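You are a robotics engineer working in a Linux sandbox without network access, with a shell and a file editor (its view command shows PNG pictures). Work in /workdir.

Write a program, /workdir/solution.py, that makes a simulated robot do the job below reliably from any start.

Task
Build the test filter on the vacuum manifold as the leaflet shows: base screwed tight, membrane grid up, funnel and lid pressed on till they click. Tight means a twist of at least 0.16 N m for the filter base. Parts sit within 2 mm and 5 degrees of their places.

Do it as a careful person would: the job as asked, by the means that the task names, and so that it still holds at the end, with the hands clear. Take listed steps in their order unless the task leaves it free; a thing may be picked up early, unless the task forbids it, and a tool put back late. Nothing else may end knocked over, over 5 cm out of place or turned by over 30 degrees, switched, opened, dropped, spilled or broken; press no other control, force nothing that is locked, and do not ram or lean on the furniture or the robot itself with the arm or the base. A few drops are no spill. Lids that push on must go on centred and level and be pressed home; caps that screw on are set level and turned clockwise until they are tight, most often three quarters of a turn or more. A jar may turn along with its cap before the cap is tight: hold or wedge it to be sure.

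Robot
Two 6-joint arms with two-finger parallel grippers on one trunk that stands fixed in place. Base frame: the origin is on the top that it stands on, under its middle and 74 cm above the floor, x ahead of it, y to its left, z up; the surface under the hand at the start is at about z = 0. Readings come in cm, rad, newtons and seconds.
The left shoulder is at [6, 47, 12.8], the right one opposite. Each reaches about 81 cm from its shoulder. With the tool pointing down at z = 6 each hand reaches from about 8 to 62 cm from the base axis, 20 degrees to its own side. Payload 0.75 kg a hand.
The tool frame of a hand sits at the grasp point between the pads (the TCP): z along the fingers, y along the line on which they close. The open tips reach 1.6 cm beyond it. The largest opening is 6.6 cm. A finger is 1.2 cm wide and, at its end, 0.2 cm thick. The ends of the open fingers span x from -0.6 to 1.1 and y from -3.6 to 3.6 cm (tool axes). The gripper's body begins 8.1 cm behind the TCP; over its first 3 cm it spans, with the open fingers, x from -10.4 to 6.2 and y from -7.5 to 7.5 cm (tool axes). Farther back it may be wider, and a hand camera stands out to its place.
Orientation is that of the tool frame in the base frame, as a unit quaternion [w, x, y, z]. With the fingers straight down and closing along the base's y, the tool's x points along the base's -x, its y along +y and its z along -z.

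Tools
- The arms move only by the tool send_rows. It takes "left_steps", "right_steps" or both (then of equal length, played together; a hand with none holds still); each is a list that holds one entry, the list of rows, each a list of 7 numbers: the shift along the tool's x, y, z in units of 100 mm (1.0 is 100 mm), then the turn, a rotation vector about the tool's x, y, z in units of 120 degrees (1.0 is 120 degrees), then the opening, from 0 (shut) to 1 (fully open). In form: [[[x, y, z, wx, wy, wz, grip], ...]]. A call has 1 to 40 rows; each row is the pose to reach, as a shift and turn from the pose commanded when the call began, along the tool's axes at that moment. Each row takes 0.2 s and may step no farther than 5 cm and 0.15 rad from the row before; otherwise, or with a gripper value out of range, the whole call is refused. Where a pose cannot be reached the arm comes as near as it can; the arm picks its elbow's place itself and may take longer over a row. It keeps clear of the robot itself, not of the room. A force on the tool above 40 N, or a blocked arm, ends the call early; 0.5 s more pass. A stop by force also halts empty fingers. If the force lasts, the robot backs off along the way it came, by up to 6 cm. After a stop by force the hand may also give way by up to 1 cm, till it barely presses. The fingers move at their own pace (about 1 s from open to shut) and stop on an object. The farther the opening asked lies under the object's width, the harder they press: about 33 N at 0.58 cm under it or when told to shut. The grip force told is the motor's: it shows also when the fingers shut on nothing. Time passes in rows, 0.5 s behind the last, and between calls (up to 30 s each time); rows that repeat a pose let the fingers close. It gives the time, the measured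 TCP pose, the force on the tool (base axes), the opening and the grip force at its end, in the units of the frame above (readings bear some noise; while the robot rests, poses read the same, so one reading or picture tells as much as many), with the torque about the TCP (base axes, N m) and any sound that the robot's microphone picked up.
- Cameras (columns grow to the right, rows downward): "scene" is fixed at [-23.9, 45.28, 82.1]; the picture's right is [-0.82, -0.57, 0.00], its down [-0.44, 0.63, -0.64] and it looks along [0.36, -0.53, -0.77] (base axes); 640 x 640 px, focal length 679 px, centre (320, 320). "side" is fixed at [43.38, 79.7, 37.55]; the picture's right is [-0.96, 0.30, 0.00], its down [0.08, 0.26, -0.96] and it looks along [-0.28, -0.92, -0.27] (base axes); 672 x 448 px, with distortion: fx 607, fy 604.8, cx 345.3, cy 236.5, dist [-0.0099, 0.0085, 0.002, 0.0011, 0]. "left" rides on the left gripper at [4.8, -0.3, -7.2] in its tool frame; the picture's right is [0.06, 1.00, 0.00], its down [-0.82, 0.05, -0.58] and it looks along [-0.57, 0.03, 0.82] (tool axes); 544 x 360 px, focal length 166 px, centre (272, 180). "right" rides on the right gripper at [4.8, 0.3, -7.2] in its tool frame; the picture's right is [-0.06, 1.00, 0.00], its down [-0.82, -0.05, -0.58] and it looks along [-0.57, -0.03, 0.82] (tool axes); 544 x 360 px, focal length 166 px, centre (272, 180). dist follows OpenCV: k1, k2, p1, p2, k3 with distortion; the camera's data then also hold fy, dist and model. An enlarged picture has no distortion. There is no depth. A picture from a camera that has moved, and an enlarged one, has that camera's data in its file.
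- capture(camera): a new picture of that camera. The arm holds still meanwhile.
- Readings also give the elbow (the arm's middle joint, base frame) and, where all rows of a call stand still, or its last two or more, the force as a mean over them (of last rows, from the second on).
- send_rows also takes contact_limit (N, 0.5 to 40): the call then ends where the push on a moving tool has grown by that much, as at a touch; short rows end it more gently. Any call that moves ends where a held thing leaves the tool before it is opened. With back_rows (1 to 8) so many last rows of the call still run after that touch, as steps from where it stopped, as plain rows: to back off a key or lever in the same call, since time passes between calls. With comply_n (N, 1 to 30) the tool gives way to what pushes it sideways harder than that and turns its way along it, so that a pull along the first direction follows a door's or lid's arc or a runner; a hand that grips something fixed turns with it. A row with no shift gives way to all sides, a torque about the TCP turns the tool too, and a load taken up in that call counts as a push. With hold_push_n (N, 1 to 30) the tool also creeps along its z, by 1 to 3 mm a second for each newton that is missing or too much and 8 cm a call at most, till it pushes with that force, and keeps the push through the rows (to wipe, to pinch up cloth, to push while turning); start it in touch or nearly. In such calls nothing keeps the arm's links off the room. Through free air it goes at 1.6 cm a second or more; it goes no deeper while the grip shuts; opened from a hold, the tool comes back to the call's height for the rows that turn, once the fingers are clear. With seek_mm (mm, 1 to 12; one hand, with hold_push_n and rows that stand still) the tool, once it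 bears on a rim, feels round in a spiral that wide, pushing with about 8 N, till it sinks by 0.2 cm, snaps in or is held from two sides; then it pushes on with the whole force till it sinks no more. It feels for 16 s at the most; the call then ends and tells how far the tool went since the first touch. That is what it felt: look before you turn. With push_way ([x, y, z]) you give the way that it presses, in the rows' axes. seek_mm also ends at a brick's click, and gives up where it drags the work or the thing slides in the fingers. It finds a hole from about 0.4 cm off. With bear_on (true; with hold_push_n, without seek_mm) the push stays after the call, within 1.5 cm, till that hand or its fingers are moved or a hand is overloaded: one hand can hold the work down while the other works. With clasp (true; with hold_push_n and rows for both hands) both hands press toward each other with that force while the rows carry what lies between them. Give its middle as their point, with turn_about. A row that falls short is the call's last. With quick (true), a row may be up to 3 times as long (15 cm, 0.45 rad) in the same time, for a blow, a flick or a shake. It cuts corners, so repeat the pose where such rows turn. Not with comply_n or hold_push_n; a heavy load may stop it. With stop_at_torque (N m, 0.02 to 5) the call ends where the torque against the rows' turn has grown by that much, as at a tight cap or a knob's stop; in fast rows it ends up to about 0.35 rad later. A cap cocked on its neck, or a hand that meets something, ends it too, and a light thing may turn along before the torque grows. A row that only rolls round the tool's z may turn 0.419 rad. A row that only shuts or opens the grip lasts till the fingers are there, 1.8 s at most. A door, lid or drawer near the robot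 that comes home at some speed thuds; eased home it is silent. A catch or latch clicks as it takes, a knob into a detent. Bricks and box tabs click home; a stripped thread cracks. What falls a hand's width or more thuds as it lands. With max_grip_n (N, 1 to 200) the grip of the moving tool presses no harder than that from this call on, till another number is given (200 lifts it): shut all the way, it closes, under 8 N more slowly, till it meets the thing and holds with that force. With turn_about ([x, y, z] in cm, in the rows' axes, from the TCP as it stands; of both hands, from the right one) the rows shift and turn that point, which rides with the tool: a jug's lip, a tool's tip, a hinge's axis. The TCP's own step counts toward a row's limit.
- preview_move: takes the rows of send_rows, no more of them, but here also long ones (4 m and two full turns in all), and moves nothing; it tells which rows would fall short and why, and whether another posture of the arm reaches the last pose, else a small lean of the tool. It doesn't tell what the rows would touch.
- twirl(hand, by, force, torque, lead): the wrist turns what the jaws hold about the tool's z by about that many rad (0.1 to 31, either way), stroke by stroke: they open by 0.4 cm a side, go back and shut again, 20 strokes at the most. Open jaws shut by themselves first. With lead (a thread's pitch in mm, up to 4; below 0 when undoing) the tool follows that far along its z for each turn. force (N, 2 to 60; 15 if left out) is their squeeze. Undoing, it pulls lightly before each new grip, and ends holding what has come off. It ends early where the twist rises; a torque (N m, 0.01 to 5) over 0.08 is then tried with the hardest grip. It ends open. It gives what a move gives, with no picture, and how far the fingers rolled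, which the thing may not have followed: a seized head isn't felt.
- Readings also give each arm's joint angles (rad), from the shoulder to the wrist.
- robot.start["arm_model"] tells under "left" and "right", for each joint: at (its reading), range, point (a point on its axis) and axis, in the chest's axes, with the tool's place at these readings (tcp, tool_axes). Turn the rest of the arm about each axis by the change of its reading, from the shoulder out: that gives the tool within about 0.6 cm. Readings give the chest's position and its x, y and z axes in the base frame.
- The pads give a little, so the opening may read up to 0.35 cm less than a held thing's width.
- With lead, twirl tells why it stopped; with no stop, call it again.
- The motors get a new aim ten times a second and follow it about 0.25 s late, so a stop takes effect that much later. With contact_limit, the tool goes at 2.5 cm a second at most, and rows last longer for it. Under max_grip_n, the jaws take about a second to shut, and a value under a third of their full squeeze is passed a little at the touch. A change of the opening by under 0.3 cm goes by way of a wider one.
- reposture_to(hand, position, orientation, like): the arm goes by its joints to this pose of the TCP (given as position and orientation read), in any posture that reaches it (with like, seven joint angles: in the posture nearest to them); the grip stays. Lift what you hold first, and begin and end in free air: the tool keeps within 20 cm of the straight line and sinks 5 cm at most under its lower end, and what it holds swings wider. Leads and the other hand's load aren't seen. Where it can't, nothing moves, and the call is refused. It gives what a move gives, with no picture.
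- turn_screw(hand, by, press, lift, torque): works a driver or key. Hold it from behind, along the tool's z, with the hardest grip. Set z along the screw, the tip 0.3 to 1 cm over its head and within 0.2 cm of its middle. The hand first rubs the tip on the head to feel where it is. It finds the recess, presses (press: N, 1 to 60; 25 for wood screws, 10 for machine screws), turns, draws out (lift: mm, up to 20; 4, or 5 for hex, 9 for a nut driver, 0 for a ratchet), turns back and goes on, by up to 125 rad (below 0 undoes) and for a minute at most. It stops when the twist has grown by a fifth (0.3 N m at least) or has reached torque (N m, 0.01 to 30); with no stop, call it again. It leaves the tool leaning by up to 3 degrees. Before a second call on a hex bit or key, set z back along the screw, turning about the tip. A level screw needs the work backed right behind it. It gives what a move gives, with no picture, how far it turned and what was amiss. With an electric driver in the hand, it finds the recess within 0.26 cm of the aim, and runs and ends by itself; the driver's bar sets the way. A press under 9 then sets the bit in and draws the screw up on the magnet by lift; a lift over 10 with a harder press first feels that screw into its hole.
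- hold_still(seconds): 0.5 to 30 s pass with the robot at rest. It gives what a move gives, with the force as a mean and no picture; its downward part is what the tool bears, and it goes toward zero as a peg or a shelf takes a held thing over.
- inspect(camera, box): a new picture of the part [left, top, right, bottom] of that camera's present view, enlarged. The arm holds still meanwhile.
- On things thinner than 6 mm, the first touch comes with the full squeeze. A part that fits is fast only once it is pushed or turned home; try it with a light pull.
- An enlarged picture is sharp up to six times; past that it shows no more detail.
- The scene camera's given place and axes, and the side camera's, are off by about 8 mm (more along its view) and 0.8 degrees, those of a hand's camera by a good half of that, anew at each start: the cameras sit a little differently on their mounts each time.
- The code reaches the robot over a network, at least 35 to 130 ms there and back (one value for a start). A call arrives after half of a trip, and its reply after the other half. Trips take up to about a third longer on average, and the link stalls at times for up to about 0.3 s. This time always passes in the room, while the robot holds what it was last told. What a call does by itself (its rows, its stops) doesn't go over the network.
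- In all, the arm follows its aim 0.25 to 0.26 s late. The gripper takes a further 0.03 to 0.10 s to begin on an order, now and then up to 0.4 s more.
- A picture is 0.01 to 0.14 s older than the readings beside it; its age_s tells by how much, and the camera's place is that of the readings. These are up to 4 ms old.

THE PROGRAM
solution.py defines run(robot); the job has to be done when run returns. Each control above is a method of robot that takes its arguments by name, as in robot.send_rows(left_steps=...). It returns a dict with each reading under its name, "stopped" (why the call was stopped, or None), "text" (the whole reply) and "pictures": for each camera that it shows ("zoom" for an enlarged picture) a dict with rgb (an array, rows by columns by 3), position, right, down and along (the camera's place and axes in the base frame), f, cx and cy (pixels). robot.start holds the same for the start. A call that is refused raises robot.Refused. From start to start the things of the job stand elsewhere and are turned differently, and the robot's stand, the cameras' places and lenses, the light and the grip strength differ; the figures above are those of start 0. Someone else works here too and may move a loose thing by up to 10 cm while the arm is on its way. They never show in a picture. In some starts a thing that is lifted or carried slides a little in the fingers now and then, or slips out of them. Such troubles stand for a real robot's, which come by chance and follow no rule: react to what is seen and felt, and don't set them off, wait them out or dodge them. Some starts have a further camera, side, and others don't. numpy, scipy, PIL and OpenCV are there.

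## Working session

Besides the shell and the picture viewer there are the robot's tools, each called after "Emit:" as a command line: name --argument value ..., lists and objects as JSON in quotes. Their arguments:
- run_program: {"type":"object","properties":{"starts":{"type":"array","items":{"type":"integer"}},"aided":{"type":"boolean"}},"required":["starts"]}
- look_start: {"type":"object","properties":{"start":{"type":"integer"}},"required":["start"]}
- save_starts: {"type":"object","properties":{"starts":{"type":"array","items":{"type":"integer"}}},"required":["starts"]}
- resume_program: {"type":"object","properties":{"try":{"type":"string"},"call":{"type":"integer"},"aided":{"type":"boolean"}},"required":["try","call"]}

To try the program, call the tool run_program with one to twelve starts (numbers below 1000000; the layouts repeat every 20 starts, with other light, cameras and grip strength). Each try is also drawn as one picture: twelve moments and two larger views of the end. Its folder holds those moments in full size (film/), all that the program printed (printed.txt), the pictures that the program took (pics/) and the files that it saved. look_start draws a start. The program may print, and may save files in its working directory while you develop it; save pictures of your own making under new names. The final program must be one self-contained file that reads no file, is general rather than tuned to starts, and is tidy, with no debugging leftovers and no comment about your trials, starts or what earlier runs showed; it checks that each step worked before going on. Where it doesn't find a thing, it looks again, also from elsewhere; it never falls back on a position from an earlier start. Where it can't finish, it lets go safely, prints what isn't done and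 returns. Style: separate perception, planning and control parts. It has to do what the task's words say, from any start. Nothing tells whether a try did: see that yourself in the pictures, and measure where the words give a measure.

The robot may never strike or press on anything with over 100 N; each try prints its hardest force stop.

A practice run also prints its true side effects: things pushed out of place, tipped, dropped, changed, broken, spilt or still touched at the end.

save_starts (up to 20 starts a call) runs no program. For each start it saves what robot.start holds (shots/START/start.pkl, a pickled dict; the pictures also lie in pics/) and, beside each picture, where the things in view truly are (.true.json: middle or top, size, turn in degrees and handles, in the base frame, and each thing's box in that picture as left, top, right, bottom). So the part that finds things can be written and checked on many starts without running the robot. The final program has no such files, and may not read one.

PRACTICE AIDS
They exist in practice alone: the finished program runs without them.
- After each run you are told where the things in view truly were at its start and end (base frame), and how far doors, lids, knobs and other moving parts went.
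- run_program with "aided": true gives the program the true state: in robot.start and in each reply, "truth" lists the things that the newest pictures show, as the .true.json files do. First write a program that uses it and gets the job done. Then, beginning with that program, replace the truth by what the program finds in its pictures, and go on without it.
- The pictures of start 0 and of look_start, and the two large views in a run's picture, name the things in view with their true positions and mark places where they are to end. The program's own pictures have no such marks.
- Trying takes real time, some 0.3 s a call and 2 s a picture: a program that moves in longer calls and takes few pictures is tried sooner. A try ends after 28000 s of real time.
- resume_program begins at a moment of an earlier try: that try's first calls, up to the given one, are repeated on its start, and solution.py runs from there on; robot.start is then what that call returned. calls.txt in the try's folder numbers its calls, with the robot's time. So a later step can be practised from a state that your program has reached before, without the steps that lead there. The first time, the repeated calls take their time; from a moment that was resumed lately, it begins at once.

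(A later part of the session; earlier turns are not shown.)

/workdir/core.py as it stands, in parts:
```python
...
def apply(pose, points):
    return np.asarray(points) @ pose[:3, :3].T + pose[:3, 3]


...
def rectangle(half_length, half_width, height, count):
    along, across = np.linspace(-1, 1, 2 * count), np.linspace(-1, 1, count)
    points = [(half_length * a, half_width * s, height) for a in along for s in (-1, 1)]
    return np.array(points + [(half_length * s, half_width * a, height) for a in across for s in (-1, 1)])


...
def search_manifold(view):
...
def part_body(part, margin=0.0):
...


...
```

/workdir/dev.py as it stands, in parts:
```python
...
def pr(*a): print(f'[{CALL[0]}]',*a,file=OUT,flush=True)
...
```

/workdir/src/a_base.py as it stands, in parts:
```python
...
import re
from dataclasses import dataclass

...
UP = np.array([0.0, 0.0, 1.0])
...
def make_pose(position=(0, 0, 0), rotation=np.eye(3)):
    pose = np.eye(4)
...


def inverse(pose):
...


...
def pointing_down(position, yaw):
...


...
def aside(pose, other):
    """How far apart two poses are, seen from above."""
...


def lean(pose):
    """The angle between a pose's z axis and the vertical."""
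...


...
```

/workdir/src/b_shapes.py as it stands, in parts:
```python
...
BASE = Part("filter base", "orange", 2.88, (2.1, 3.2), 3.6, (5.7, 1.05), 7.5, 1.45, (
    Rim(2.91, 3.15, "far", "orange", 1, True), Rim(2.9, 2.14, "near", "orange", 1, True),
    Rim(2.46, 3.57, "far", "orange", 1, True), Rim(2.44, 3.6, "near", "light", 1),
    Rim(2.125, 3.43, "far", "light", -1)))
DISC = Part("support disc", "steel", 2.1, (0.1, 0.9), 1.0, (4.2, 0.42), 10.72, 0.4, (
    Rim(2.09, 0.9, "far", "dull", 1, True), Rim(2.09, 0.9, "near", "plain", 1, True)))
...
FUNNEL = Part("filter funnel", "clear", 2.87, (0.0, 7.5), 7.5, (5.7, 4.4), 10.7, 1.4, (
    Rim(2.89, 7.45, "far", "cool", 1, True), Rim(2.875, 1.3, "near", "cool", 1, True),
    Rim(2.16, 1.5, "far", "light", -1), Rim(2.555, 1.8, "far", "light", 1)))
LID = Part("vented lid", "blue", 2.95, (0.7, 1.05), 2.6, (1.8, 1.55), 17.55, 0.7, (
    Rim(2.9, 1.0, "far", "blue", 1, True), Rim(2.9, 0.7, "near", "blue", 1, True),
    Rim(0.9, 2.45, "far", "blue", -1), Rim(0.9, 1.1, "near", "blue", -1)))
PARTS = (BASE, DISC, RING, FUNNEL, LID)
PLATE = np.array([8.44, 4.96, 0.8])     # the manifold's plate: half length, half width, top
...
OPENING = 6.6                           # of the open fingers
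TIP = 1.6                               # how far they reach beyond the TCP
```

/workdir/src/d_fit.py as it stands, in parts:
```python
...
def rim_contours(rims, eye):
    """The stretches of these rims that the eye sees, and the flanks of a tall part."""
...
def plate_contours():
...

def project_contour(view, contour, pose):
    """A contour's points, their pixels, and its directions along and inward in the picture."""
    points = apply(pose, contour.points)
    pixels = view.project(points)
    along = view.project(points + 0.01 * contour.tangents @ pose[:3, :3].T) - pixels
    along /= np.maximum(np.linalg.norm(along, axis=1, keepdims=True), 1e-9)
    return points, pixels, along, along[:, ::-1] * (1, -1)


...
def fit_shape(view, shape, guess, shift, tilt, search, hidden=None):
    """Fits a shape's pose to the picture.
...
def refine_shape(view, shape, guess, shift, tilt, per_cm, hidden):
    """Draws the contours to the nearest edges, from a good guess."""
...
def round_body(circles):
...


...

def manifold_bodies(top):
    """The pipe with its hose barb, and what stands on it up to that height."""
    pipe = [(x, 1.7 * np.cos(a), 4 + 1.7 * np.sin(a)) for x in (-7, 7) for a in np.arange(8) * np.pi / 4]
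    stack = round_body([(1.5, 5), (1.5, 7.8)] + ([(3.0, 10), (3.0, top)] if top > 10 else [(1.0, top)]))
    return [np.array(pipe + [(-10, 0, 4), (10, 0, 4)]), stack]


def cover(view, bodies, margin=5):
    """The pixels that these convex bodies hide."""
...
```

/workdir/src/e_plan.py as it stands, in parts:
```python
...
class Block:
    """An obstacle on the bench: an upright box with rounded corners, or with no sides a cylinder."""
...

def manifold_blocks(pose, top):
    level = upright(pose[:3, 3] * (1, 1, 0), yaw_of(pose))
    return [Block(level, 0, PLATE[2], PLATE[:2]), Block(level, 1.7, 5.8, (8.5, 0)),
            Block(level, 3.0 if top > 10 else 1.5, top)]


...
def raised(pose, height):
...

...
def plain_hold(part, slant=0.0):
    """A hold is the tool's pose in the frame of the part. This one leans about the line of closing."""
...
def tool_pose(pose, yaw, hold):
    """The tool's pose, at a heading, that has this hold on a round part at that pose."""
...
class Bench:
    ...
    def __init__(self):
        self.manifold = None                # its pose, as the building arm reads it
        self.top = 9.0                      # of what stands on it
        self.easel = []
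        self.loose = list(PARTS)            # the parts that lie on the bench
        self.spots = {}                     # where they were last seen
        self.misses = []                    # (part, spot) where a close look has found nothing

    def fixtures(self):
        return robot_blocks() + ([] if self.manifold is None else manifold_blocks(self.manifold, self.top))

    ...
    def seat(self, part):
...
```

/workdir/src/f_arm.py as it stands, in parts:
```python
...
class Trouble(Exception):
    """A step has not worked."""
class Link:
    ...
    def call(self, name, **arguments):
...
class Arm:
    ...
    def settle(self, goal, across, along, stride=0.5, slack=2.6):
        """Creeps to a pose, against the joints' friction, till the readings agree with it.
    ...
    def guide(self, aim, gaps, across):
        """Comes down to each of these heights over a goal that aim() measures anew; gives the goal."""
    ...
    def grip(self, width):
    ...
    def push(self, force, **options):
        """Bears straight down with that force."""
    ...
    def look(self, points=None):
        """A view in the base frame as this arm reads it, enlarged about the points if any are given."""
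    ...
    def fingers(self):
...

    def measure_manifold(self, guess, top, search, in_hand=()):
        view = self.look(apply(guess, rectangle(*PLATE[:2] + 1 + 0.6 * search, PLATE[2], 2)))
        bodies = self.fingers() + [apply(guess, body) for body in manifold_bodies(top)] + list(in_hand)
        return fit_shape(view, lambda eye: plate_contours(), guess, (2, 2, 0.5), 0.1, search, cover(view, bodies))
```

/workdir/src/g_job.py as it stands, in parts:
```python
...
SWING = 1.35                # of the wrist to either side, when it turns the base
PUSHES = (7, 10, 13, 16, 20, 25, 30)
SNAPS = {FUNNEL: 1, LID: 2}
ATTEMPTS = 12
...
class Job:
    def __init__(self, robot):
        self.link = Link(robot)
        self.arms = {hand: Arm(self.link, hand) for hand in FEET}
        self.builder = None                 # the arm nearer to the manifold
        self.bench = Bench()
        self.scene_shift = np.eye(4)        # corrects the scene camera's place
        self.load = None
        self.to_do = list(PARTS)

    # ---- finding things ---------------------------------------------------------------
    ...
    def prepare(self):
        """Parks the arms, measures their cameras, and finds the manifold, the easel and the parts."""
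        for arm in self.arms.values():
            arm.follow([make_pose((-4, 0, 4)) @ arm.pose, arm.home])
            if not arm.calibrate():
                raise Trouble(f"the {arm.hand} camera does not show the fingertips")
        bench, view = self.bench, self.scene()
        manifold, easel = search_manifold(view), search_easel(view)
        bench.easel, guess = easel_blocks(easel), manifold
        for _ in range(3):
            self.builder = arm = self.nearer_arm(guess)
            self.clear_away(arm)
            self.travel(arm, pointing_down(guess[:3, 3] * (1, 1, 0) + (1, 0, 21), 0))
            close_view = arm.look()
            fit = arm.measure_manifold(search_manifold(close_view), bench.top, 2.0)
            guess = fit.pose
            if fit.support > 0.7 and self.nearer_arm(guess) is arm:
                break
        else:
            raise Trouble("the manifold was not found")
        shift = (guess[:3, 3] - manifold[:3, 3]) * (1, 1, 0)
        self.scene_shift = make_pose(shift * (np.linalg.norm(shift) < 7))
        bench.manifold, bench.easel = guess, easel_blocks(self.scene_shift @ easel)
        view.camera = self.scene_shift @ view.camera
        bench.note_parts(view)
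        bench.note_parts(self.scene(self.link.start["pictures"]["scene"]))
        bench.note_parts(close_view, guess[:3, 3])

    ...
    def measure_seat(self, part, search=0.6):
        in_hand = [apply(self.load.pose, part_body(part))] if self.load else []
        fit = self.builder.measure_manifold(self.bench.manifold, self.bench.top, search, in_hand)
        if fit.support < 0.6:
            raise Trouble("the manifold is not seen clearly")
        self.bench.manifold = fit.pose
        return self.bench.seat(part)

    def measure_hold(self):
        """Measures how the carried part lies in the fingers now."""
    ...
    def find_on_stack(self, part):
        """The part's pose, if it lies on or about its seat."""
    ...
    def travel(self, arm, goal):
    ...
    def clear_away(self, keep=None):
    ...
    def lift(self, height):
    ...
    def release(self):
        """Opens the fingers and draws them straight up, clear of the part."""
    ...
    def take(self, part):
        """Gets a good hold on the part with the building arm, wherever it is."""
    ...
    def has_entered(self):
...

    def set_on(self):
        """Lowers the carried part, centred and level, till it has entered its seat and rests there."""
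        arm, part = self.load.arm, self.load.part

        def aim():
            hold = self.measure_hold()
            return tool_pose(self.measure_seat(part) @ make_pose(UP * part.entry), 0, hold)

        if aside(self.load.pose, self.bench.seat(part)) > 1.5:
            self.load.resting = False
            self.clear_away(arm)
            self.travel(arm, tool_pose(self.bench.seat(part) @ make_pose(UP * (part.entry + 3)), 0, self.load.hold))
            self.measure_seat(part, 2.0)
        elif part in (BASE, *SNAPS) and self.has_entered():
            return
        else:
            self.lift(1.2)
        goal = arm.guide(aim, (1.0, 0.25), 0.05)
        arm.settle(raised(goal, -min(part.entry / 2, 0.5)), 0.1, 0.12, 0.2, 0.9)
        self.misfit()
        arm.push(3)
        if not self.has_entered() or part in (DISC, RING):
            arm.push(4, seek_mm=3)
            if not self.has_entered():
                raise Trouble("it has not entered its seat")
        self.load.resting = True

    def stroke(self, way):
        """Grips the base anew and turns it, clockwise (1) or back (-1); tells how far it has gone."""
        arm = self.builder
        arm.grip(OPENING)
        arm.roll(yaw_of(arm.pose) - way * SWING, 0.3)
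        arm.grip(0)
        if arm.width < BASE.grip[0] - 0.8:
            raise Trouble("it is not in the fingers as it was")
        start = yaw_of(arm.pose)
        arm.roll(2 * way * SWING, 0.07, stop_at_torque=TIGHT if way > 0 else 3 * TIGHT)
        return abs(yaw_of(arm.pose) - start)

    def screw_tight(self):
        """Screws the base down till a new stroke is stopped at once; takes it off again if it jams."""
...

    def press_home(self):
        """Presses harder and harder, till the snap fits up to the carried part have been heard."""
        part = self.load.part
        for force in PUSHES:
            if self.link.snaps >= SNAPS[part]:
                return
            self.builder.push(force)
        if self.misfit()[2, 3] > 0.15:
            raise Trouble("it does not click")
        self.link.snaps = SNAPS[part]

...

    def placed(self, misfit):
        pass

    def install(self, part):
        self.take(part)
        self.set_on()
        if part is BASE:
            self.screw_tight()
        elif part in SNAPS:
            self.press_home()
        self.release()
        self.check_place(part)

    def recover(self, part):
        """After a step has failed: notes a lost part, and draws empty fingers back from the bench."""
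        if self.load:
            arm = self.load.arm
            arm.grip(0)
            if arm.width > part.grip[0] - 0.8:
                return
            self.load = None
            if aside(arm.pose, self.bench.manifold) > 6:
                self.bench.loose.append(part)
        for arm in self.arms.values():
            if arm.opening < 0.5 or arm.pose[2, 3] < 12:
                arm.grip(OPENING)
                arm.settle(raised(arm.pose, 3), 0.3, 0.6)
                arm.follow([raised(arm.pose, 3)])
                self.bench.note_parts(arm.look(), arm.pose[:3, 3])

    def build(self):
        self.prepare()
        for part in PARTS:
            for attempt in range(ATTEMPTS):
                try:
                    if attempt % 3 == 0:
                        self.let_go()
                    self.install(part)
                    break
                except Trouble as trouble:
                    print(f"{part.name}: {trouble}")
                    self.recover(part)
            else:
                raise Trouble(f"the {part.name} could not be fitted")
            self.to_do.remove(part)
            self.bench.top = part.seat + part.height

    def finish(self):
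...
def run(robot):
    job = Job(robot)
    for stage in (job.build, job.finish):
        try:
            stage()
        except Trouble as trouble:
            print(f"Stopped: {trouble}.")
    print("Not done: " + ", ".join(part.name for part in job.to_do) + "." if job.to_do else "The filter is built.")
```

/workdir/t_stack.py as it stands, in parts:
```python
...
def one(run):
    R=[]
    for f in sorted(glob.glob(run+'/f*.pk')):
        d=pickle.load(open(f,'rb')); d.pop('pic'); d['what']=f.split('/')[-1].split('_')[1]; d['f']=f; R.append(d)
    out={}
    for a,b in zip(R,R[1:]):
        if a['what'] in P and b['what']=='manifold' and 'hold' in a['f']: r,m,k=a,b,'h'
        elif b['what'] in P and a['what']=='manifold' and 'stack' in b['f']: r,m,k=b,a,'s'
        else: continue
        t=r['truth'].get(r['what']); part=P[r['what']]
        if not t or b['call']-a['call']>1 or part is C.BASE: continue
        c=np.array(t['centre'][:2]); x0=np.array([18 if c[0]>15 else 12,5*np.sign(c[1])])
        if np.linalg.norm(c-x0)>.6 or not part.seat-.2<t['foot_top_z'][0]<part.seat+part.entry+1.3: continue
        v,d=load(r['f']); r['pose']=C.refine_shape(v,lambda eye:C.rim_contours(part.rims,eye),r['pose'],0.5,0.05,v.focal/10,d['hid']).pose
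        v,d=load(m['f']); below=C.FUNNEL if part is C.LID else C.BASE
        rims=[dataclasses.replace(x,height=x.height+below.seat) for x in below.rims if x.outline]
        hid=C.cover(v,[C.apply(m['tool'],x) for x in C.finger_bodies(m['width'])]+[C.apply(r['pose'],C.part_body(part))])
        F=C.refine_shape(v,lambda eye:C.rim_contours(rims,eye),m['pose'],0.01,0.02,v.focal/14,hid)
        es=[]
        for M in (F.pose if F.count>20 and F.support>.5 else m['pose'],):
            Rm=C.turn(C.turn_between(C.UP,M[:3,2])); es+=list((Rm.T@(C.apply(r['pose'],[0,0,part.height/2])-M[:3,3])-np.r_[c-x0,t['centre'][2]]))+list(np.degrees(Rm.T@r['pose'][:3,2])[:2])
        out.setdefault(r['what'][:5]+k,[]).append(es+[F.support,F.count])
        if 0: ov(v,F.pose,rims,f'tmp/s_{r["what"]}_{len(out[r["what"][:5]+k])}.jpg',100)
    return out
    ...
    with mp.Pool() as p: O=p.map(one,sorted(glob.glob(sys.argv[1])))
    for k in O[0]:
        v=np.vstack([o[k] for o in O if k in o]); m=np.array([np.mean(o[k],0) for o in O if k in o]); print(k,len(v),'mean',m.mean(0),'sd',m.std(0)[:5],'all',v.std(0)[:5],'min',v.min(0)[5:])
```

```bash
cd /workdir; python3 - <<'E'
def sub(f,a,b,n=1):
    s=open(f).read(); assert s.count(a)>=1,(f,a); open(f,'w').write(s.replace(a,b))
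f='t_stack.py'
sub(f,"+[C.apply(r['pose'],C.part_body(part))])","+[C.apply(r['pose'],C.part_body(part))]*(part is not C.FUNNEL))")
sub(f,"out.setdefault(r['what'][:5]+k,[]).append(es+[F.support,F.count])","out.setdefault(r['what'][:5]+k+('^' if t['foot_top_z'][0]>part.seat+part.entry+.05 else ''),[]).append(es+[F.support,F.count]); (abs(es[0])>.2 and part is C.DISC) and print(r['f'],np.array(es),t['foot_top_z'])")
sub(f,"F.count>20 and F.support>.5","F.count>12")
sub(f,"for k in O[0]:","for k in sorted({k for o in O for k in o}):")
E
OMP_NUM_THREADS=1 python3 t_stack.py 'runs/019*' | sed 's/+0\././g; s/-0\./-./g; s/  */ /g'
```

```text
runs/019_start0/f046_disc_measure_hold.pk [-.27 .06 .22 -1.27 -.97] [10.9, 11.9]
runs/019_start0/f050_disc_measure_hold.pk [-.27 -.04 .35 -.45 -.83] [10.7, 11.8]
runs/019_start10/f048_disc_measure_hold.pk [-.26 -.02 .24 -1.55 -.42] [10.7, 11.7]
runs/019_start3/f047_disc_measure_hold.pk [-.28 -.07 .26 -.9 -1.73] [10.8, 11.8]
runs/019_start6/f037_disc_measure_hold.pk [-.23 -.05 .15 -2.04 -.64] [11.1, 12.1]
runs/019_start6/f041_disc_measure_hold.pk [-.29 .02 .2 -1.37 -.94] [11.1, 12.2]
runs/019_start6/f049_disc_measure_hold.pk [-.29 -.05 .14 -1.9 -.23] [11.1, 12.1]
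runs/019_start6/f051_disc_measure_hold.pk [-.28 -.02 .13 -2. -.16] [11.1, 12.1]
runs/019_start6/f057_disc_measure_hold.pk [-.24 -.03 .06 -2.33 .4 ] [11.7, 12.8]
runs/019_start6/f083_disc_measure_hold.pk [-.28 -.02 .27 -1.9 -.14] [10.7, 11.8]
runs/019_start6/f085_disc_measure_hold.pk [-.3 -.07 .2 -1.48 -1.81] [10.7, 11.8]
runs/019_start4/f046_disc_measure_hold.pk [-.27 .03 .26 -.29 -.83] [10.8, 11.9]
runs/019_start4/f048_disc_measure_hold.pk [-.28 -.04 .25 .44 -1.11] [10.7, 11.7]
runs/019_start5/f046_disc_measure_hold.pk [-.21 -.07 .2 -.92 -.58] [10.9, 11.9]
runs/019_start5/f048_disc_measure_hold.pk [-.21 -.03 .26 -1.66 .75] [10.7, 11.8]
runs/019_start8/f037_disc_measure_hold.pk [-.22 .04 .25 -1.87 -.38] [11.0, 12.0]
runs/019_start8/f039_disc_measure_hold.pk [-.31 .01 .31 -.88 .05] [10.8, 11.8]
runs/019_start8/f041_disc_measure_hold.pk [-.22 . .26 -.22 -.84] [10.9, 12.1]
runs/019_start8/f043_disc_measure_hold.pk [-.24 -.03 .16 .16 -.3 ] [11.8, 13.0]
runs/019_start8/f045_disc_measure_hold.pk [-.26 -.03 .17 -1.63 -.48] [12.1, 13.2]
runs/019_start8/f051_disc_measure_hold.pk [-.31 .01 .21 -2.67 .25] [10.8, 11.9]
runs/019_start8/f053_disc_measure_hold.pk [-.31 .01 .21 -2.55 .51] [10.8, 11.9]
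runs/019_start8/f055_disc_measure_hold.pk [-.31 -.03 .28 -.69 .04] [10.7, 11.9]
runs/019_start9/f047_disc_measure_hold.pk [-.22 -. .05 -2.34 -.06] [11.7, 12.8]
runs/019_start9/f053_disc_measure_hold.pk [-.23 .02 .22 -1. -.17] [10.9, 12.0]
runs/019_start9/f067_disc_measure_hold.pk [-.24 .01 .22 -1.21 .15] [10.9, 12.0]
runs/019_start9/f069_disc_measure_hold.pk [-.21 .04 .24 -1.92 -.09] [10.7, 11.7]
runs/019_start9/f071_disc_measure_hold.pk [-.25 .07 .22 -1.51 +1.25] [10.7, 11.7]
disch 64 mean [ -.13 -.01 .12 -.3 .02 .83 +35.09] sd [.08 .04 .08 .62 .88] all [.12 .07 .12 .98 +1.1 ] min [.12 +5. ]
disch^ 57 mean [ -.04 -.01 -.06 -.44 -.44 .84 +38.54] sd [.03 .02 .04 .46 .41] all [.07 .05 .07 .78 .67] min [.16 +7. ]
discs 14 mean [ -.04 -.03 .07 -.23 .2 .89 +58.5 ] sd [.03 .03 .02 .87 .66] all [.03 .03 .02 +1.59 +1.14] min [ .83 +53. ]
funneh 25 mean [ -.01 .02 -.01 -.04 -.15 .31 +21.75] sd [.03 .03 .04 .42 .36] all [.03 .04 .04 .71 .39] min [ .19 +15. ]
funneh^ 28 mean [ -.03 .01 -.01 -.59 -.02 .31 +22.78] sd [.03 .03 .03 .21 .43] all [.04 .04 .04 .27 .49] min [ .23 +17. ]
funnes 12 mean [ .02 .01 -.02 .08 .08 .23 +19.42] sd [.02 .02 .02 .11 .07] all [.02 .02 .02 .11 .07] min [ .14 +13. ]
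lidh 39 mean [ -.02 -.02 .04 .02 -.04 .92 +41.89] sd [.02 .02 .04 .31 .84] all [.03 .05 .05 .47 +1.15] min [ .66 +31. ]
lidh^ 24 mean [ -.04 -. .02 .2 -.17 .94 +48.12] sd [.02 .03 .05 .39 .47] all [.02 .04 .05 .51 .51] min [ .88 +34. ]
lids 16 mean [ -.04 -.01 -. -.09 -.21 .94 +38.28] sd [.01 .02 .05 .41 .13] all [.01 .02 .04 .41 .14] min [ .83 +23. ]
ringh 39 mean [ -. -. -.02 -.68 -.25 .83 +34.71] sd [.02 .01 .02 .35 .32] all [.03 .03 .03 .49 .47] min [ .63 +24. ]
ringh^ 27 mean [ -. -. -.02 -.48 -.16 .83 +35.72] sd [.02 .02 .03 .24 .26] all [.03 .03 .04 .32 .29] min [ .73 +30. ]
rings 12 mean [ -. .01 -.02 -.91 -.17 .86 +41.25] sd [.02 .03 .02 .23 .2 ] all [.02 .03 .02 .23 .2 ] min [ .77 +37. ]
```

```bash
cd /workdir; python3 - <<'E'
def sub(f,a,b,n=1):
    s=open(f).read(); assert s.count(a)>=1,(f,a); open(f,'w').write(s.replace(a,b))
def between(f,a,b,new):
    s=open(f).read(); i=s.index(a); j=s.index(b,i) if b else len(s); open(f,'w').write(s[:i]+new+s[j:])
sub('src/a_base.py','from dataclasses import dataclass','from dataclasses import dataclass, replace')
sub('src/b_shapes.py','(4.2, 0.42), 10.72','(4.2, 0.48), 10.72')
f='src/d_fit.py'
sub(f,'''def project_contour(''','''def stack_contours(built, eye):
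    """The outline of the highest fixed part on the manifold, in the manifold's frame."""
    part = FUNNEL if FUNNEL in built else BASE
    return rim_contours([replace(rim, height=rim.height + part.seat) for rim in part.rims if rim.outline], eye)


def project_contour(''')
sub(f,'''def manifold_bodies(top):
    """The pipe with its hose barb, and what stands on it up to that height."""
''','''def manifold_bodies(built):
    """The pipe with its hose barb, and the nipple or the parts built on it."""
''')
sub(f,'''    stack = round_body([(1.5, 5), (1.5, 7.8)] + ([(3.0, 10), (3.0, top)] if top > 10 else [(1.0, top)]))''',
'''    top = stack_top(built)
    stack = round_body([(1.5, 5), (1.5, 7.8)] + ([(3.0, 10), (3.0, top)] if built else [(1.0, top)]))''')
sub('src/b_shapes.py','''TIP = 1.6                               # how far they reach beyond the TCP
''','''TIP = 1.6                               # how far they reach beyond the TCP


def stack_top(built):
    return built[-1].seat + built[-1].height if built else NIPPLE

''')
sub('src/b_shapes.py','''TAB = ''','''NIPPLE = 9.0                            # the top of its nipple
TAB = ''')
f='src/e_plan.py'
sub(f,'def manifold_blocks(pose, top):','def manifold_blocks(pose, built):')
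sub(f,'Block(level, 3.0 if top > 10 else 1.5, top)]','Block(level, 3.0 if built else 1.5, stack_top(built))]')
sub(f,'        self.top = 9.0                      # of what stands on it','        self.built = []                     # the parts that are in place on it')
sub(f,'manifold_blocks(self.manifold, self.top)','manifold_blocks(self.manifold, self.built)')
f='src/f_arm.py'
between(f,'    def measure_manifold',None,'''    def measure_manifold(self, guess, built, search, load=None):
        """Fits the manifold's plate; then tilts that pose till the parts built on it fit as well."""
        view = self.look(apply(guess, rectangle(*PLATE[:2] + 1 + 0.6 * search, PLATE[2], 2)))
        carried = [apply(load.pose, part_body(load.part))] if load else []
        hidden = cover(view, self.fingers() + carried + [apply(guess, body) for body in manifold_bodies(built)])
        fit = fit_shape(view, lambda eye: plate_contours(), guess, (2, 2, 0.5), 0.1, search, hidden)
        if built:
            hidden = cover(view, self.fingers() + ([] if load and load.part is FUNNEL else carried))
            stack = refine_shape(view, lambda eye: stack_contours(built, eye), fit.pose, 0.01, 0.02,
                                 view.focal / 14, hidden)
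            fit.pose = stack.pose if stack.count > 12 else fit.pose
        return fit

''')
f='src/g_job.py'
sub(f,'search_manifold(close_view), bench.top, 2.0)','search_manifold(close_view), bench.built, 2.0)')
sub(f,'''        in_hand = [apply(self.load.pose, part_body(part))] if self.load else []
        fit = self.builder.measure_manifold(self.bench.manifold, self.bench.top, search, in_hand)''','''        fit = self.builder.measure_manifold(self.bench.manifold, self.bench.built, search, self.load)''')
sub(f,'''        self.to_do = list(PARTS)
''','')
sub(f,'''            self.to_do.remove(part)
            self.bench.top = part.seat + part.height
''','''            self.bench.built.append(part)
''')
sub(f,'''    print("Not done: " + ", ".join(part.name for part in job.to_do) + "." if job.to_do else "The filter is built.")''',
'''    missing = [part.name for part in PARTS if part not in job.bench.built]
    print(f"Not done: {', '.join(missing)}." if missing else "The filter is built.")''')
between(f,'    def set_on(self):','    def stroke(','''    def set_on(self):
        """Lowers the carried part, centred and level, into its seat."""
        load, arm, part = self.load, self.load.arm, self.load.part

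        def aim():
            # Low over the base, the disc's mirroring side cannot be told from the recess.
            if part is not DISC or load.pose[2, 3] > self.bench.seat(part)[2, 3] + 1.0:
                self.measure_hold()
            return tool_pose(self.measure_seat(part) @ make_pose(UP * part.entry), 0, load.hold)

        if aside(load.pose, self.bench.seat(part)) > 1.5:
            self.lift(0)
            self.clear_away(arm)
            self.travel(arm, tool_pose(self.bench.seat(part) @ make_pose(UP * (part.entry + 3)), 0, load.hold))
            self.measure_seat(part, 2.0)
        elif part in PUSHED_IN and self.has_entered():
            return
        else:
            self.lift(1.5)
        goal = arm.guide(aim, (1.0, 0.25), 0.05)
        arm.settle(raised(goal, -min(part.entry - 0.15, 0.45)), 0.08, 0.12, 0.2, 0.9)
        if part in PUSHED_IN:
            arm.push(3)
            if not self.has_entered():
                arm.push(4, seek_mm=3)
                if not self.has_entered():
                    raise Trouble("it has not entered its seat")
        elif aside(arm.pose, aim()) > 0.25:
            raise Trouble("it has strayed from its seat")
        load.resting = True

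''')
between(f,'    def press_home(self):','    def placed(','''    def press_home(self, part):
        """Presses harder and harder, till the snap fits up to that part have been heard."""
        for force in PUSHES:
            if self.link.snaps < SNAPS[part]:
                self.builder.push(force)

    def press_lid(self):
        """Presses on the knob with the fingertips: a gripped lid tears the funnel loose as it snaps."""
        arm, pose = self.builder, self.check_place(LID, 0.45)
        arm.grip(0)
        arm.settle(tool_pose(pose, 0, pointing_down((0.1, 0, LID.height + TIP + 0.2), 0)), 0.08, 0.15)
        self.press_home(LID)
        arm.settle(raised(arm.pose, 1.5), 0.3, 0.5)
        arm.grip(OPENING)

    def check_place(self, part, proud=0.2):
        """Looks that the part sits centred and level, and at most so far proud of its seat; gives its pose."""
        pose = self.find_on_stack(part)
        if pose is None:
            raise Trouble("it is not on its seat")
        misfit = inverse(self.bench.seat(part)) @ pose
        self.placed(misfit)
        if np.hypot(*misfit[:2, 3]) > 0.22 or not -0.3 < misfit[2, 3] < proud or lean(misfit) > 0.085:
            raise Trouble("it does not sit right")
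        return pose

''')
between(f,'    def install(self, part):','    def recover(','''    def install(self, part):
        self.take(part)
        self.set_on()
        if part is BASE:
            self.screw_tight()
        elif part is FUNNEL:
            self.press_home(part)
        self.release()
        if part is LID:
            self.press_lid()
        self.check_place(part)
        if self.link.snaps < SNAPS.get(part, 0):
            raise Trouble("it has not clicked")

''')
sub(f,'SNAPS = {','PUSHED_IN = (BASE, FUNNEL)  # the other parts sink into their seats by themselves\nSNAPS = {')
sub(f,'PUSHES = (7, 10, 13, 16, 20, 25, 30)','PUSHES = (4, 7, 10, 13, 16, 20, 25)')
E
cat > exp4.py <<'E'

def _exp():
    import dev
    inst=Job.install
    def T(job,tag):
        job.link.call("capture",camera=job.builder.hand); job.link.call("capture",camera="scene")
        dev.pr('EXP',tag,'snaps',job.link.snaps,[(dev.TRUTH[k]['centre'],dev.TRUTH[k]['foot_top_z']) for k in('funnel','lid')])
    def install(job,part):
        if part is BASE and not hasattr(job,'B'): job.B=dev.TRUTH['base']['yaw'] in(-116,-106,28,85,33)
        if part is not LID: return inst(job,part)
        arm=job.builder
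        if job.B:
            job.take(part); job.set_on()
            for f in (3,7,10,13):
                z=arm.pose[2,3]; arm.push(f)
            job.release()
        else:
            try: inst(job,part)
            except Trouble as t:
                if 'clicked' not in str(t): raise
        T(job,'first B' if job.B else 'first A')
        if job.link.snaps>=2: return
        job.press_lid(); T(job,'a')
        if job.link.snaps>=2: return
        pose=job.bench.seat(FUNNEL); goal=tool_pose(pose,0,plain_hold(FUNNEL))
        arm.settle(raised(goal,0.3),0.08,0.2); arm.grip(0)
        for f in (7,10,14,20):
            if job.link.snaps<2: arm.push(f)
        T(job,'b')
        if job.link.snaps<2:
            arm.settle(raised(arm.pose,0.7),0.15,0.15); T(job,'lifted')
            for f in (3,7,10,14,20):
                if job.link.snaps<2: arm.push(f)
            T(job,'c')
        arm.grip(OPENING); arm.settle(raised(arm.pose,6.5),0.2,0.6); T(job,'end')
    Job.install=install
_exp()
E
./mk.sh exp4.py hooks.py; grep -n "\.top\b" src/*.py
```

```text
src/e_plan.py:21:        above = points[..., 2] - self.top
```

Emit:
run_program --starts '[0,3,7,14,2,10,4,5,6,8,9,12]' --aided true

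```text
start 0: the program crashed; ended at 0 s after 0 calls; force stops 0; side effects: none; picture: runs/020_start0/film.png
truly, at the start (base frame, cm): support disc middle [31.2, 22.0, 0.5], turned 89.0 degrees; membrane ring middle [16.1, -36.8, 0.5], turned -167.0 degrees; filter base middle [28.6, -19.3, 1.8], turned 140.0 degrees; filter funnel middle [28.5, 1.0, 3.8], turned 145.0 degrees; vented lid middle [10.1, 32.0, 1.3], turned 159.0 degrees; leaflet middle [51.2, -4.2, 13.3], turned -89.0 degrees
truly, at the end (base frame, cm): support disc middle [31.2, 22.0, 0.5], turned 89.0 degrees; membrane ring middle [16.1, -36.8, 0.5], turned -167.0 degrees; filter base middle [28.6, -19.3, 1.8], turned 140.0 degrees; filter funnel middle [28.5, 1.0, 3.8], turned 145.0 degrees; vented lid middle [10.1, 32.0, 1.3], turned 159.0 degrees; leaflet middle [51.2, -4.2, 13.3], turned -89.0 degrees
Traceback (most recent call last):
  File "solution.py", line 1346, in <module>
    _exp()
    ~~~~^^
  File "solution.py", line 1312, in _exp
    import dev
ModuleNotFoundError: No module named 'dev'

start 3: the program crashed; ended at 0 s after 0 calls; force stops 0; side effects: none; picture: runs/020_start3/film.png
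truly, at the start (base frame, cm): support disc middle [30.8, 11.8, 0.5], turned 0.0 degrees; membrane ring middle [12.6, -25.7, 0.5], turned 63.0 degrees; filter base middle [29.6, -10.3, 1.8], turned -116.0 degrees; filter funnel middle [9.5, 32.3, 3.8], turned 40.0 degrees; vented lid middle [0.6, 20.4, 1.3], turned -17.0 degrees; leaflet middle [48.9, -1.4, 13.3], turned -89.0 degrees
truly, at the end (base frame, cm): support disc middle [30.8, 11.8, 0.5], turned 0.0 degrees; membrane ring middle [12.6, -25.7, 0.5], turned 63.0 degrees; filter base middle [29.6, -10.3, 1.8], turned -116.0 degrees; filter funnel middle [9.5, 32.3, 3.8], turned 40.0 degrees; vented lid middle [0.6, 20.4, 1.3], turned -17.0 degrees; leaflet middle [48.9, -1.4, 13.3], turned -89.0 degrees
Traceback (most recent call last):
  File "solution.py", line 1346, in <module>
    _exp()
    ~~~~^^
  File "solution.py", line 1312, in _exp
    import dev
ModuleNotFoundError: No module named 'dev'

start 7: the program crashed; ended at 0 s after 0 calls; force stops 0; side effects: none; picture: runs/020_start7/film.png
truly, at the start (base frame, cm): support disc middle [15.5, -33.2, 0.5], turned 70.0 degrees; membrane ring middle [30.1, 22.3, 0.5], turned 76.0 degrees; filter base middle [20.6, 4.8, 1.8], turned 36.0 degrees; filter funnel middle [28.2, -21.6, 3.8], turned -65.0 degrees; vented lid middle [30.2, -8.8, 1.3], turned 12.0 degrees
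truly, at the end (base frame, cm): support disc middle [15.5, -33.2, 0.5], turned 70.0 degrees; membrane ring middle [30.1, 22.3, 0.5], turned 76.0 degrees; filter base middle [20.6, 4.8, 1.8], turned 36.0 degrees; filter funnel middle [28.2, -21.6, 3.8], turned -65.0 degrees; vented lid middle [30.2, -8.8, 1.3], turned 12.0 degrees
Traceback (most recent call last):
  File "solution.py", line 1346, in <module>
    _exp()
    ~~~~^^
  File "solution.py", line 1312, in _exp
    import dev
ModuleNotFoundError: No module named 'dev'

start 14: the program crashed; ended at 0 s after 0 calls; force stops 0; side effects: none; picture: runs/020_start14/film.png
truly, at the start (base frame, cm): support disc middle [10.3, 6.3, 0.5], turned 103.0 degrees; membrane ring middle [18.9, -41.1, 0.5], turned -3.0 degrees; filter base middle [25.1, -23.9, 1.8], turned -106.0 degrees; filter funnel middle [11.9, 24.0, 3.8], turned -71.0 degrees; vented lid middle [22.7, 10.4, 1.3], turned -148.0 degrees; leaflet middle [46.3, -11.5, 13.3], turned -87.0 degrees
truly, at the end (base frame, cm): support disc middle [10.3, 6.3, 0.5], turned 103.0 degrees; membrane ring middle [18.9, -41.1, 0.5], turned -3.0 degrees; filter base middle [25.1, -23.9, 1.8], turned -106.0 degrees; filter funnel middle [11.9, 24.0, 3.8], turned -71.0 degrees; vented lid middle [22.7, 10.4, 1.3], turned -148.0 degrees; leaflet middle [46.3, -11.5, 13.3], turned -87.0 degrees
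Traceback (most recent call last):
  File "solution.py", line 1346, in <module>
    _exp()
    ~~~~^^
  File "solution.py", line 1312, in _exp
    import dev
ModuleNotFoundError: No module named 'dev'

start 2: the program crashed; ended at 0 s after 0 calls; force stops 0; side effects: none; picture: runs/020_start2/film.png
truly, at the start (base frame, cm): support disc middle [20.0, 6.1, 0.5], turned 104.0 degrees; membrane ring middle [8.5, 22.5, 0.5], turned 56.0 degrees; filter base middle [17.5, 21.3, 1.8], turned 28.0 degrees; filter funnel middle [7.7, -12.4, 3.8], turned -51.0 degrees; vented lid middle [22.4, -9.0, 1.3], turned 22.0 degrees
truly, at the end (base frame, cm): support disc middle [20.0, 6.1, 0.5], turned 104.0 degrees; membrane ring middle [8.5, 22.5, 0.5], turned 56.0 degrees; filter base middle [17.5, 21.3, 1.8], turned 28.0 degrees; filter funnel middle [7.7, -12.4, 3.8], turned -51.0 degrees; vented lid middle [22.4, -9.0, 1.3], turned 22.0 degrees
Traceback (most recent call last):
  File "solution.py", line 1346, in <module>
    _exp()
    ~~~~^^
  File "solution.py", line 1312, in _exp
    import dev
ModuleNotFoundError: No module named 'dev'

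start 10: the program crashed; ended at 0 s after 0 calls; force stops 0; side effects: none; picture: runs/020_start10/film.png
truly, at the start (base frame, cm): support disc middle [33.7, 19.5, 0.5], turned -33.0 degrees; membrane ring middle [9.7, -0.1, 0.5], turned 153.0 degrees; filter base middle [3.1, -20.1, 1.8], turned 33.0 degrees; filter funnel middle [20.9, 19.4, 3.8], turned -125.0 degrees; vented lid middle [10.7, 18.4, 1.3], turned 45.0 degrees; leaflet middle [38.5, -11.5, 13.3], turned -104.0 degrees
truly, at the end (base frame, cm): support disc middle [33.7, 19.5, 0.5], turned -33.0 degrees; membrane ring middle [9.7, -0.1, 0.5], turned 153.0 degrees; filter base middle [3.1, -20.1, 1.8], turned 33.0 degrees; filter funnel middle [20.9, 19.4, 3.8], turned -125.0 degrees; vented lid middle [10.7, 18.4, 1.3], turned 45.0 degrees; leaflet middle [38.5, -11.5, 13.3], turned -104.0 degrees
Traceback (most recent call last):
  File "solution.py", line 1346, in <module>
    _exp()
    ~~~~^^
  File "solution.py", line 1312, in _exp
    import dev
ModuleNotFoundError: No module named 'dev'

start 4: the program crashed; ended at 0 s after 0 calls; force stops 0; side effects: none; picture: runs/020_start4/film.png
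truly, at the start (base frame, cm): support disc middle [24.1, 39.6, 0.5], turned -73.0 degrees; membrane ring middle [5.7, -9.3, 0.5], turned 128.0 degrees; filter base middle [20.1, -17.1, 1.8], turned -146.0 degrees; filter funnel middle [9.1, 12.6, 3.8], turned 50.0 degrees; vented lid middle [16.2, 28.8, 1.3], turned 50.0 degrees; leaflet middle [41.8, -1.8, 13.3], turned -88.0 degrees
truly, at the end (base frame, cm): support disc middle [24.1, 39.6, 0.5], turned -73.0 degrees; membrane ring middle [5.7, -9.3, 0.5], turned 128.0 degrees; filter base middle [20.1, -17.1, 1.8], turned -146.0 degrees; filter funnel middle [9.1, 12.6, 3.8], turned 50.0 degrees; vented lid middle [16.2, 28.8, 1.3], turned 50.0 degrees; leaflet middle [41.8, -1.8, 13.3], turned -88.0 degrees
Traceback (most recent call last):
  File "solution.py", line 1346, in <module>
    _exp()
    ~~~~^^
  File "solution.py", line 1312, in _exp
    import dev
ModuleNotFoundError: No module named 'dev'

start 5: the program crashed; ended at 0 s after 0 calls; force stops 0; side effects: none; picture: runs/020_start5/film.png
truly, at the start (base frame, cm): support disc middle [1.5, 8.7, 0.5], turned -96.0 degrees; membrane ring middle [25.8, -7.9, 0.5], turned -130.0 degrees; filter base middle [15.4, -15.4, 1.8], turned 73.0 degrees; filter funnel middle [3.7, -11.6, 3.8], turned -136.0 degrees; vented lid middle [24.7, 19.8, 1.3], turned 10.0 degrees; leaflet middle [47.2, -4.0, 13.3], turned -96.0 degrees
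truly, at the end (base frame, cm): support disc middle [1.5, 8.7, 0.5], turned -96.0 degrees; membrane ring middle [25.8, -7.9, 0.5], turned -130.0 degrees; filter base middle [15.4, -15.4, 1.8], turned 73.0 degrees; filter funnel middle [3.7, -11.6, 3.8], turned -136.0 degrees; vented lid middle [24.7, 19.8, 1.3], turned 10.0 degrees; leaflet middle [47.2, -4.0, 13.3], turned -96.0 degrees
Traceback (most recent call last):
  File "solution.py", line 1346, in <module>
    _exp()
    ~~~~^^
  File "solution.py", line 1312, in _exp
    import dev
ModuleNotFoundError: No module named 'dev'

start 6: the program crashed; ended at 0 s after 0 calls; force stops 0; side effects: none; picture: runs/020_start6/film.png
truly, at the start (base frame, cm): support disc middle [7.4, 10.0, 0.5], turned -177.0 degrees; membrane ring middle [11.3, -23.1, 0.5], turned -93.0 degrees; filter base middle [10.8, -7.4, 1.8], turned 85.0 degrees; filter funnel middle [15.4, 16.0, 3.8], turned -48.0 degrees; vented lid middle [35.7, 10.1, 1.3], turned 85.0 degrees; leaflet middle [43.6, -18.9, 13.3], turned -91.0 degrees
truly, at the end (base frame, cm): support disc middle [7.4, 10.0, 0.5], turned -177.0 degrees; membrane ring middle [11.3, -23.1, 0.5], turned -93.0 degrees; filter base middle [10.8, -7.4, 1.8], turned 85.0 degrees; filter funnel middle [15.4, 16.0, 3.8], turned -48.0 degrees; vented lid middle [35.7, 10.1, 1.3], turned 85.0 degrees; leaflet middle [43.6, -18.9, 13.3], turned -91.0 degrees
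Traceback (most recent call last):
  File "solution.py", line 1346, in <module>
    _exp()
    ~~~~^^
  File "solution.py", line 1312, in _exp
    import dev
ModuleNotFoundError: No module named 'dev'

start 8: the program crashed; ended at 0 s after 0 calls; force stops 0; side effects: none; picture: runs/020_start8/film.png
truly, at the start (base frame, cm): support disc middle [7.1, -10.0, 0.5], turned 51.0 degrees; membrane ring middle [18.5, -21.1, 0.5], turned 75.0 degrees; filter base middle [29.5, -31.5, 1.8], turned -149.0 degrees; filter funnel middle [21.9, 22.3, 3.8], turned 18.0 degrees; vented lid middle [9.5, 14.9, 1.3], turned -28.0 degrees; leaflet middle [39.1, 2.0, 13.3], turned -88.0 degrees
truly, at the end (base frame, cm): support disc middle [7.1, -10.0, 0.5], turned 51.0 degrees; membrane ring middle [18.5, -21.1, 0.5], turned 75.0 degrees; filter base middle [29.5, -31.5, 1.8], turned -149.0 degrees; filter funnel middle [21.9, 22.3, 3.8], turned 18.0 degrees; vented lid middle [9.5, 14.9, 1.3], turned -28.0 degrees; leaflet middle [39.1, 2.0, 13.3], turned -88.0 degrees
Traceback (most recent call last):
  File "solution.py", line 1346, in <module>
    _exp()
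    ~~~~^^
  File "solution.py", line 1312, in _exp
    import dev
ModuleNotFoundError: No module named 'dev'

start 9: the program crashed; ended at 0 s after 0 calls; force stops 0; side effects: none; picture: runs/020_start9/film.png
truly, at the start (base frame, cm): support disc middle [9.4, -5.5, 0.5], turned -36.0 degrees; membrane ring middle [10.2, -17.2, 0.5], turned 62.0 degrees; filter base middle [2.4, -29.6, 1.8], turned -68.0 degrees; filter funnel middle [16.0, 29.9, 3.8], turned 58.0 degrees; vented lid middle [9.9, 5.3, 1.3], turned -101.0 degrees; leaflet middle [42.8, -15.9, 13.3], turned -90.0 degrees
truly, at the end (base frame, cm): support disc middle [9.4, -5.5, 0.5], turned -36.0 degrees; membrane ring middle [10.2, -17.2, 0.5], turned 62.0 degrees; filter base middle [2.4, -29.6, 1.8], turned -68.0 degrees; filter funnel middle [16.0, 29.9, 3.8], turned 58.0 degrees; vented lid middle [9.9, 5.3, 1.3], turned -101.0 degrees; leaflet middle [42.8, -15.9, 13.3], turned -90.0 degrees
Traceback (most recent call last):
  File "solution.py", line 1346, in <module>
    _exp()
    ~~~~^^
  File "solution.py", line 1312, in _exp
    import dev
ModuleNotFoundError: No module named 'dev'

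start 12: the program crashed; ended at 0 s after 0 calls; force stops 0; side effects: none; picture: runs/020_start12/film.png
truly, at the start (base frame, cm): support disc middle [31.0, 9.1, 0.5], turned 149.0 degrees; membrane ring middle [25.3, 23.0, 0.5], turned -76.0 degrees; filter base middle [22.5, 13.5, 1.8], turned 134.0 degrees; filter funnel middle [16.4, -8.6, 3.8], turned 64.0 degrees; vented lid middle [14.3, -21.5, 1.3], turned -28.0 degrees
truly, at the end (base frame, cm): support disc middle [31.0, 9.1, 0.5], turned 149.0 degrees; membrane ring middle [25.3, 23.0, 0.5], turned -76.0 degrees; filter base middle [22.5, 13.5, 1.8], turned 134.0 degrees; filter funnel middle [16.4, -8.6, 3.8], turned 64.0 degrees; vented lid middle [14.3, -21.5, 1.3], turned -28.0 degrees
Traceback (most recent call last):
  File "solution.py", line 1346, in <module>
    _exp()
    ~~~~^^
  File "solution.py", line 1312, in _exp
    import dev
ModuleNotFoundError: No module named 'dev'
```

```bash
cd /workdir && ls && cat mk.sh && cat exp4.py && cat hooks.py && wc -l src/*.py
```

```text
__pycache__
build.sh
bundle.py
core.py
dev.py
exp1.py
exp2.py
exp3.py
exp4.py
hooks.py
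hough.py
lg
lib.py
mk.sh
mont.py
pics
runs
shots
solution.py
src
start0
t_axis.py
t_bias.py
t_circ.py
t_coarse.py
t_err.py
t_eval.py
t_fing.py
t_lay.py
t_nip.py
t_parts.py
t_plate.py
t_plot.py
t_relay.py
t_rims.py
t_stack.py
t_truth.py
tmp
#!/bin/bash
cd /workdir; cat src/[a-y]_*.py > core.py; cat core.py "$@" > solution.py; python3 -m py_compile solution.py

def _exp():
    import dev
    inst=Job.install
    def T(job,tag):
        job.link.call("capture",camera=job.builder.hand); job.link.call("capture",camera="scene")
        dev.pr('EXP',tag,'snaps',job.link.snaps,[(dev.TRUTH[k]['centre'],dev.TRUTH[k]['foot_top_z']) for k in('funnel','lid')])
    def install(job,part):
        if part is BASE and not hasattr(job,'B'): job.B=dev.TRUTH['base']['yaw'] in(-116,-106,28,85,33)
        if part is not LID: return inst(job,part)
        arm=job.builder
        if job.B:
            job.take(part); job.set_on()
            for f in (3,7,10,13):
                z=arm.pose[2,3]; arm.push(f)
            job.release()
        else:
            try: inst(job,part)
            except Trouble as t:
                if 'clicked' not in str(t): raise
        T(job,'first B' if job.B else 'first A')
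        if job.link.snaps>=2: return
        job.press_lid(); T(job,'a')
        if job.link.snaps>=2: return
        pose=job.bench.seat(FUNNEL); goal=tool_pose(pose,0,plain_hold(FUNNEL))
        arm.settle(raised(goal,0.3),0.08,0.2); arm.grip(0)
        for f in (7,10,14,20):
            if job.link.snaps<2: arm.push(f)
        T(job,'b')
        if job.link.snaps<2:
            arm.settle(raised(arm.pose,0.7),0.15,0.15); T(job,'lifted')
            for f in (3,7,10,14,20):
                if job.link.snaps<2: arm.push(f)
            T(job,'c')
        arm.grip(OPENING); arm.settle(raised(arm.pose,6.5),0.2,0.6); T(job,'end')
    Job.install=install
_exp()


import sys; sys.path.insert(0,'/workdir')
import dev; dev.hook(globals())
   86 src/a_base.py
   65 src/b_shapes.py
  179 src/c_view.py
  206 src/d_fit.py
  205 src/e_plan.py
  156 src/f_arm.py
  412 src/g_job.py
 1309 total
```

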